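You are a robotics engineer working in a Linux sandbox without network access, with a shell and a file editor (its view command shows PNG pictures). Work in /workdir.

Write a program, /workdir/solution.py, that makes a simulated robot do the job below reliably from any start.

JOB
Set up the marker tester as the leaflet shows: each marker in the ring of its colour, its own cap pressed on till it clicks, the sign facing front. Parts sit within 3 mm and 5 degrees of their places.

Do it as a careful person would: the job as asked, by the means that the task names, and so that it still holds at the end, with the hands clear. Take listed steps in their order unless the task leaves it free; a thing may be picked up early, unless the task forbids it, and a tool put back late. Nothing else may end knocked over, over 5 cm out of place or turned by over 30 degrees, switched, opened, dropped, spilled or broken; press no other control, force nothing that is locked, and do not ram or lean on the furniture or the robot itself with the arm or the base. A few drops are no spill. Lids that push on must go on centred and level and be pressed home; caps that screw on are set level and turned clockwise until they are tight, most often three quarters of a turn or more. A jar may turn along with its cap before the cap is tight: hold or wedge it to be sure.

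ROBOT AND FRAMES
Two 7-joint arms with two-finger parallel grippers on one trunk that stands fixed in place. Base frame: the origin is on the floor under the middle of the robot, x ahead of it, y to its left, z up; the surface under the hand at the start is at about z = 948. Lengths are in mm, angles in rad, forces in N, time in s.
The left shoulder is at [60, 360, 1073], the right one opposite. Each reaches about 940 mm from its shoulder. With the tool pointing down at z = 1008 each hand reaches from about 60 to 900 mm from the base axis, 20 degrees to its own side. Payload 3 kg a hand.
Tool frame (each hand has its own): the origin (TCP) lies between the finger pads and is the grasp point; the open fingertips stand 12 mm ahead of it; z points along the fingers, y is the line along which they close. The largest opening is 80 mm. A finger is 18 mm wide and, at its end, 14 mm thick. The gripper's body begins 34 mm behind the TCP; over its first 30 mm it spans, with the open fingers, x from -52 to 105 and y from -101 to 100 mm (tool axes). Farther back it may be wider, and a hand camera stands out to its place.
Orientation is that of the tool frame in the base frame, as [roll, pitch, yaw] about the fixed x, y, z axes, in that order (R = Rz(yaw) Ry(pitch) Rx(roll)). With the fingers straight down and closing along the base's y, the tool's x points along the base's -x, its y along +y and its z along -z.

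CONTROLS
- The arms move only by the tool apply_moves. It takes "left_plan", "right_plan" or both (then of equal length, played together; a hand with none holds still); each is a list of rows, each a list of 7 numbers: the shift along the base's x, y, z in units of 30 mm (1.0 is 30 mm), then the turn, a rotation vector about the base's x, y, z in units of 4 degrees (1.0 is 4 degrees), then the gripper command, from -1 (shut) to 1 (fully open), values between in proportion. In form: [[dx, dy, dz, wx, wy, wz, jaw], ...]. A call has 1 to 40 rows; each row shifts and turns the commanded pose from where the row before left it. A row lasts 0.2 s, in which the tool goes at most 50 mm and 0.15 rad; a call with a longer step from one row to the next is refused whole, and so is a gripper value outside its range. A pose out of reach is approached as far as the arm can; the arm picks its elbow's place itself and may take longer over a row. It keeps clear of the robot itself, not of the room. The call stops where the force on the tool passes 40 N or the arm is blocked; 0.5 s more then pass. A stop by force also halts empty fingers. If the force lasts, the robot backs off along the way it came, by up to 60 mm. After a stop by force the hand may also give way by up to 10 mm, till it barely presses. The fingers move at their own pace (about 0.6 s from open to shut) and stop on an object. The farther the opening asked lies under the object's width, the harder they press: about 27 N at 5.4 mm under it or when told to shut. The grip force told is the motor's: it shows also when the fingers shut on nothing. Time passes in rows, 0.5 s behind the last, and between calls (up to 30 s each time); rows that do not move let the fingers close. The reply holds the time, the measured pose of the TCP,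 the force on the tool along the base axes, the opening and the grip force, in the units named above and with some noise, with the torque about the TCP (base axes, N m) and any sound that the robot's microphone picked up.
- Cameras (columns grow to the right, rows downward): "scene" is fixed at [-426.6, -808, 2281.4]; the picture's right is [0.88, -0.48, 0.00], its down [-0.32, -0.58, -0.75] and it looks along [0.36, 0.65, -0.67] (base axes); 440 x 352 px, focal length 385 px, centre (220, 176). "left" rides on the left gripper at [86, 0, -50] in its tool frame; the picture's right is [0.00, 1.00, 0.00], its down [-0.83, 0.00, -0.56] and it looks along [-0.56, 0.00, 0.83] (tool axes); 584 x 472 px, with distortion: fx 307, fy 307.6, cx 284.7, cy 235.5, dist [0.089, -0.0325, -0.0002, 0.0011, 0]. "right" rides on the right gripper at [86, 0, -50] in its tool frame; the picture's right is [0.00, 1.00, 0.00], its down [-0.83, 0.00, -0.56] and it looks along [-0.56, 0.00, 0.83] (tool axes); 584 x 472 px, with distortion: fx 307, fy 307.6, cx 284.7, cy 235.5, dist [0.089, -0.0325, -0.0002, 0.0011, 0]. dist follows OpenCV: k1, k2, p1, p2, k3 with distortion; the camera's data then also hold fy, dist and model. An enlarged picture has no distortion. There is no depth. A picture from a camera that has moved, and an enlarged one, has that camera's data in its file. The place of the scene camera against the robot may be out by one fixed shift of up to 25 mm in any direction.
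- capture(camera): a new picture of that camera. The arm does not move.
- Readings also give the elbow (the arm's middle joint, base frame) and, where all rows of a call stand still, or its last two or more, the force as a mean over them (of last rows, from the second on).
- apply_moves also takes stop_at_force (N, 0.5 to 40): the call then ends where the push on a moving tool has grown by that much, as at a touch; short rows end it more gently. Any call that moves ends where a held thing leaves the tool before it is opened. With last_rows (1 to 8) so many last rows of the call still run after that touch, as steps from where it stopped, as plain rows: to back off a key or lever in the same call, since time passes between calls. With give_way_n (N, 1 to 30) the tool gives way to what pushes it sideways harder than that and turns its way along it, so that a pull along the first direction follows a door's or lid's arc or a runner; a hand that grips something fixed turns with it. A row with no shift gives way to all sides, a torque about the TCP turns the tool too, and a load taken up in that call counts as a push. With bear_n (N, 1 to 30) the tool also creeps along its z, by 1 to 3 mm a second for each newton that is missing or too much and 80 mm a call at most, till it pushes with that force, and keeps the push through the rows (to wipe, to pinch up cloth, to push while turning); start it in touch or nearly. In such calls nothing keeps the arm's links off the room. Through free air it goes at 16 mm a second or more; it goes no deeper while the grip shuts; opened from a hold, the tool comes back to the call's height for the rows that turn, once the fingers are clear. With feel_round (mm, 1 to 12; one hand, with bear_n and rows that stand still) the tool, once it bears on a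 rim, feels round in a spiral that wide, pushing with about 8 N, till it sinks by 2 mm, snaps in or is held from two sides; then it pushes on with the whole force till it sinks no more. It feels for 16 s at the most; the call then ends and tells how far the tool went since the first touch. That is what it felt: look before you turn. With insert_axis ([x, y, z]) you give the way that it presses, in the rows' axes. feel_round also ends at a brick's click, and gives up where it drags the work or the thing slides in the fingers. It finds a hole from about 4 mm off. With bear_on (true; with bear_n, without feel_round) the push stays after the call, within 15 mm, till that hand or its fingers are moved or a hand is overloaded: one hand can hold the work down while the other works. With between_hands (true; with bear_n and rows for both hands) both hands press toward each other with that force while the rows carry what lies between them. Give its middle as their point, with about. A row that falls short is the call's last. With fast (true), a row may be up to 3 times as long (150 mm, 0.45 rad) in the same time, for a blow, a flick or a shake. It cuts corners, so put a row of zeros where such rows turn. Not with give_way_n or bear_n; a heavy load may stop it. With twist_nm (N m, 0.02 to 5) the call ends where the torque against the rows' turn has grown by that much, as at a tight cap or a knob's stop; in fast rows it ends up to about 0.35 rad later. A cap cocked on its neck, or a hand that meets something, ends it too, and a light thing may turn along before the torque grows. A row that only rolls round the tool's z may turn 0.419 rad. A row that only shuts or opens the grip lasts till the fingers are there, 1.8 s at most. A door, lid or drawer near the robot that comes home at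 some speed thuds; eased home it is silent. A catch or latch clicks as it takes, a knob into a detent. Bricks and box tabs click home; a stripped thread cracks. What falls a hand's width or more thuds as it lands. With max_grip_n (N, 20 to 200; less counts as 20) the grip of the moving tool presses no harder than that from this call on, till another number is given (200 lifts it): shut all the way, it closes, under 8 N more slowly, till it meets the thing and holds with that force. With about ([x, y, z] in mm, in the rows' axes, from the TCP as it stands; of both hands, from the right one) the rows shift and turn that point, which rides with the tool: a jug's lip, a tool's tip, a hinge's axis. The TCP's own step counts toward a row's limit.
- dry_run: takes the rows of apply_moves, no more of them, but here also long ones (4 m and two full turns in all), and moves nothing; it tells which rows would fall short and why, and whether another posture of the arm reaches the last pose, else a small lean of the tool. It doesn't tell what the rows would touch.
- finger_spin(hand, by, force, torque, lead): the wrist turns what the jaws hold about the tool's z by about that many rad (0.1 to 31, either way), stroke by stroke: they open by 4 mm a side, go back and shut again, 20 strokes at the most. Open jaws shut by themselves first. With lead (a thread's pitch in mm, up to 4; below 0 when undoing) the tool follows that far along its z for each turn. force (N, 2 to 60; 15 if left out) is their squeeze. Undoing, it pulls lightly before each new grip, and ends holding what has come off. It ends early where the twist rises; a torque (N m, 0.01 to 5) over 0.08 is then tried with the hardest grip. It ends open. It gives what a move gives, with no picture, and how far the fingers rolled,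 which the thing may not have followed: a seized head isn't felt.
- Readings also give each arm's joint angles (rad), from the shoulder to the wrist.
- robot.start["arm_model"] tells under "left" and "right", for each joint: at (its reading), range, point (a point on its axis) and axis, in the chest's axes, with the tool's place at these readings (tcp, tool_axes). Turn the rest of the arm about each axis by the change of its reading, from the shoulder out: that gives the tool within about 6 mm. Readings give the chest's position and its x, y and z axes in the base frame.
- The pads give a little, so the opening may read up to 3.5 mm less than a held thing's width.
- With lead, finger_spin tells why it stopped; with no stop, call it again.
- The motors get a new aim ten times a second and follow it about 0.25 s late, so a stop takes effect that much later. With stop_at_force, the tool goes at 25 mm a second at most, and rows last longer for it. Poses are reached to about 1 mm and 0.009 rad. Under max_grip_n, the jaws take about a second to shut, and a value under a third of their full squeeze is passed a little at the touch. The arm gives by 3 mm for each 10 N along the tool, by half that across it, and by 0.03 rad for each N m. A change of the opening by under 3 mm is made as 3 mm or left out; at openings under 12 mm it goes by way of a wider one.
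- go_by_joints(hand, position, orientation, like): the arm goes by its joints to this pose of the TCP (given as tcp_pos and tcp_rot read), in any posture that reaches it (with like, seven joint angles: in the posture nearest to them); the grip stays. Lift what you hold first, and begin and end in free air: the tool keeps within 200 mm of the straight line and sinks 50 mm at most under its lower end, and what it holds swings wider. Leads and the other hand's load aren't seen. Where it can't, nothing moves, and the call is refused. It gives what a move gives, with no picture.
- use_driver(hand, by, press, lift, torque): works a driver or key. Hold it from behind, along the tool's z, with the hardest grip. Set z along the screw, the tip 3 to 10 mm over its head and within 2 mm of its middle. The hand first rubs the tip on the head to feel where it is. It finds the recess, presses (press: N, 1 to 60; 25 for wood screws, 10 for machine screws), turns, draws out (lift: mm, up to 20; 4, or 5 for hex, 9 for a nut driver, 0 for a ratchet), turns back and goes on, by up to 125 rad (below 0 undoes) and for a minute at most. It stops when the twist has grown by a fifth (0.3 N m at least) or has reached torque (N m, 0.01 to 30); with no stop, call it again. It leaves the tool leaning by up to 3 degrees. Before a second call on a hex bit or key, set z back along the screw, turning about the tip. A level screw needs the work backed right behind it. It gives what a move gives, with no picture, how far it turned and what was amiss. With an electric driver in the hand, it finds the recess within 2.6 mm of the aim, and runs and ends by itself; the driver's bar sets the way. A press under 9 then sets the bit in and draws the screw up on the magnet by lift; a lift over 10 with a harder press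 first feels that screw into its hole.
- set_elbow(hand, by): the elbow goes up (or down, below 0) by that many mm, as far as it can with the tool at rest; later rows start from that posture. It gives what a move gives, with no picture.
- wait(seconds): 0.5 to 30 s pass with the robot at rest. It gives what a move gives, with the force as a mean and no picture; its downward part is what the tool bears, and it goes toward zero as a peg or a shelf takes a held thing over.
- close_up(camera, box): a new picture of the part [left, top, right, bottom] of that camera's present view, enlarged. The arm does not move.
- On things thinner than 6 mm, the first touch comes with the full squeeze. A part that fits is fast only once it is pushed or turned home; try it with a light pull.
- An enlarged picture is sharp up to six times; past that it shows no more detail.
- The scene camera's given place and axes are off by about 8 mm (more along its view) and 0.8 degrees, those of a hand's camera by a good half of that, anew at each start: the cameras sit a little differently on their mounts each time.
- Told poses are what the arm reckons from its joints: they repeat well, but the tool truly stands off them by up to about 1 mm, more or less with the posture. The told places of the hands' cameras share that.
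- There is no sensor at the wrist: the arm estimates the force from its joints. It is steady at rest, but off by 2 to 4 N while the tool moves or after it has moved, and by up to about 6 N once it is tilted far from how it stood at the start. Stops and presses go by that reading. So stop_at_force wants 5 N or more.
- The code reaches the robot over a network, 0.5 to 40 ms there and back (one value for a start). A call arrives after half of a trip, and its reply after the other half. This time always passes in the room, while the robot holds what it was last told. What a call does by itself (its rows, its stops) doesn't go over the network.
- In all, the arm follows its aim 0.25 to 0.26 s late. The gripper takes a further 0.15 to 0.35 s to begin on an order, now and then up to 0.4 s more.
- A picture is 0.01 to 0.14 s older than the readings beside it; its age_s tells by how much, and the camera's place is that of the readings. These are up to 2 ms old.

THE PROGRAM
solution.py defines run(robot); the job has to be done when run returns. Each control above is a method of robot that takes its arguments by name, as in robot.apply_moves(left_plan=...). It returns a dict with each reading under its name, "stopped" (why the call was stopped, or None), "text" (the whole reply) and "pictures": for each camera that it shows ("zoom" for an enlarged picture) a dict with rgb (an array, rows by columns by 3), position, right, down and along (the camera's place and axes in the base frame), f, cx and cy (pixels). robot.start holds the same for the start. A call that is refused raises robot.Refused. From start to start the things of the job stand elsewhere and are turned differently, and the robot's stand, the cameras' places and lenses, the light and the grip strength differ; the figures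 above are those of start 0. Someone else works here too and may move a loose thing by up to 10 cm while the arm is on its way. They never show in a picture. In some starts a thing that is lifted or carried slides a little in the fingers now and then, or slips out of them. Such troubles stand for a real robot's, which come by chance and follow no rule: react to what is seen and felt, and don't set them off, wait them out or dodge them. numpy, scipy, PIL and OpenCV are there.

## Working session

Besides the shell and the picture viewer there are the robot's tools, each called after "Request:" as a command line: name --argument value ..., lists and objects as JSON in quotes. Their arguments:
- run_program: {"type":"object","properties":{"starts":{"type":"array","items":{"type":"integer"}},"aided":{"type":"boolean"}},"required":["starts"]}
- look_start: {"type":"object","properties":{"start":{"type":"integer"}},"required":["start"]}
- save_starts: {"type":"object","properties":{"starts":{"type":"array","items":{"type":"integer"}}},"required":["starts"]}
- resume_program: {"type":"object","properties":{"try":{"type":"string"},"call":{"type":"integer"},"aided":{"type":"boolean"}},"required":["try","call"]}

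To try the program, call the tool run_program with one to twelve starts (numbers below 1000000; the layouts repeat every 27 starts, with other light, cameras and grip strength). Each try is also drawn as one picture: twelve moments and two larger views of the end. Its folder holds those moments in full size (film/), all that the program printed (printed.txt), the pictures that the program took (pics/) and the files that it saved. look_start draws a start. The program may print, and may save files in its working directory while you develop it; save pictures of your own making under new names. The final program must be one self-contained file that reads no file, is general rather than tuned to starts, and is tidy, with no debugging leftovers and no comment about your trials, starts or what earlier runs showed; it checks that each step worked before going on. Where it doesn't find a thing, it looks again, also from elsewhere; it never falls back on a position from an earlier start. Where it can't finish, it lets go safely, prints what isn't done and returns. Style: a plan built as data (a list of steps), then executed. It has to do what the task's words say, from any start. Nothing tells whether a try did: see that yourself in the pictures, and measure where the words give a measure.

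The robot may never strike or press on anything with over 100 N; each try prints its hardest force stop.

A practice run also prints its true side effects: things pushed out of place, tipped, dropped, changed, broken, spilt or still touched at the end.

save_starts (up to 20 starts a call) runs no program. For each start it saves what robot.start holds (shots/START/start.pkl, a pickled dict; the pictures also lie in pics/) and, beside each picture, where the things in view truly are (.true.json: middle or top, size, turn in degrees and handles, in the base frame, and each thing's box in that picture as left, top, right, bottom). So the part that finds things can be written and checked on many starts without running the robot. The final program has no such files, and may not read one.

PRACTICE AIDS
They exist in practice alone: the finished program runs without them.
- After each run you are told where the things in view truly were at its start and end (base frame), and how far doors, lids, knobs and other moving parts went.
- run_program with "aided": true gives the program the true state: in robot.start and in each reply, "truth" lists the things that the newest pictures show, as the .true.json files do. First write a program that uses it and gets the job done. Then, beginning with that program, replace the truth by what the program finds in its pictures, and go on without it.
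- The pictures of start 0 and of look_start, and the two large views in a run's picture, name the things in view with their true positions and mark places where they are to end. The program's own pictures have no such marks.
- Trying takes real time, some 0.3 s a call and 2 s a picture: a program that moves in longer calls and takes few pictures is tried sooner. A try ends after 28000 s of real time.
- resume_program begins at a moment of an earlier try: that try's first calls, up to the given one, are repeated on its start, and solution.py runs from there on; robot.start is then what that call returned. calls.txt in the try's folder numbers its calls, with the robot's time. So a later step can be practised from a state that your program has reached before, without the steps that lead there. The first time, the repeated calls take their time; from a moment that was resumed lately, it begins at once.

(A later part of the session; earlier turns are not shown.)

View /tmp/end031_0.png

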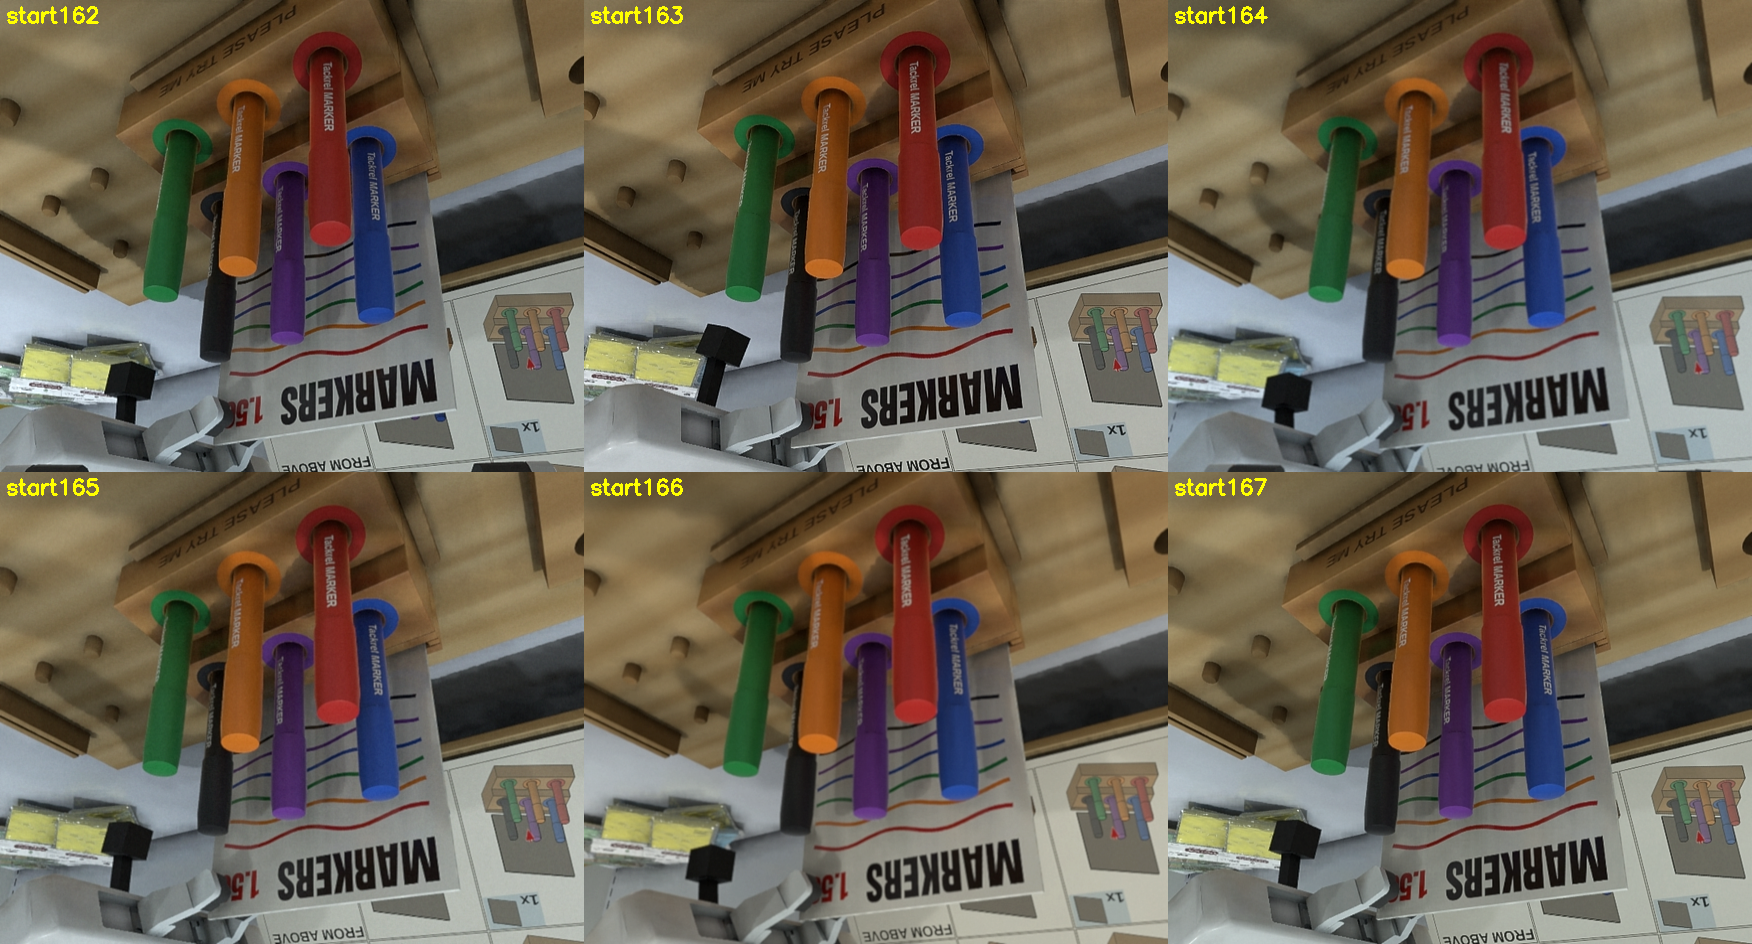

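View /tmp/end031_1.png

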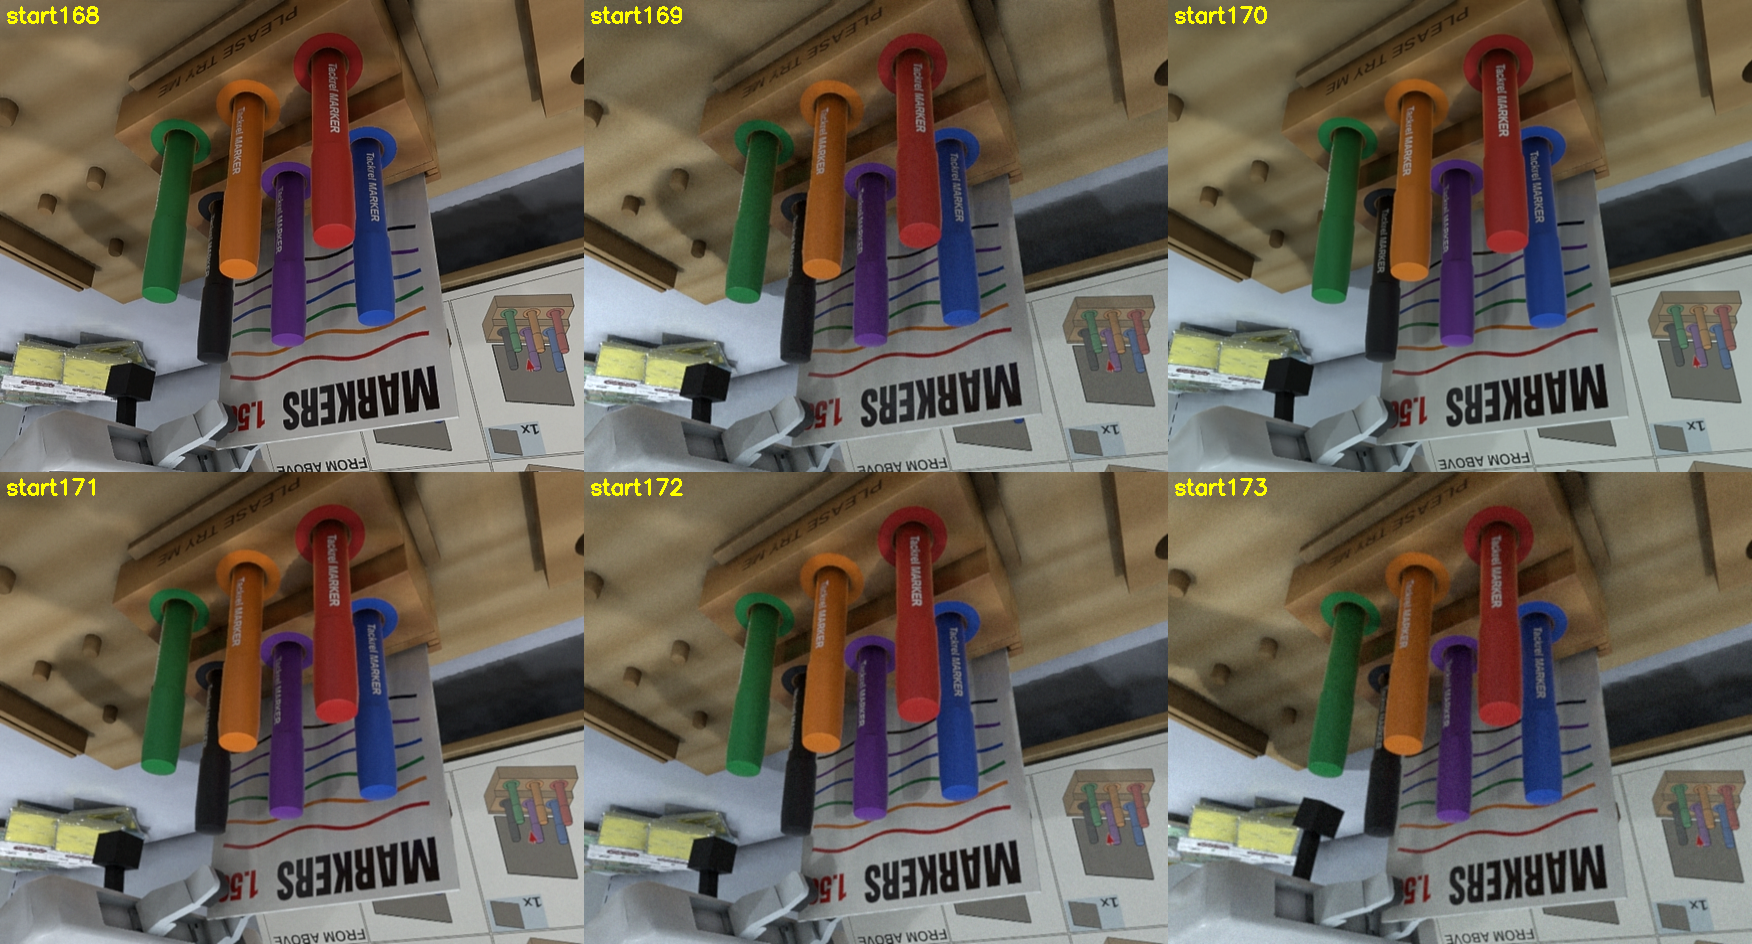

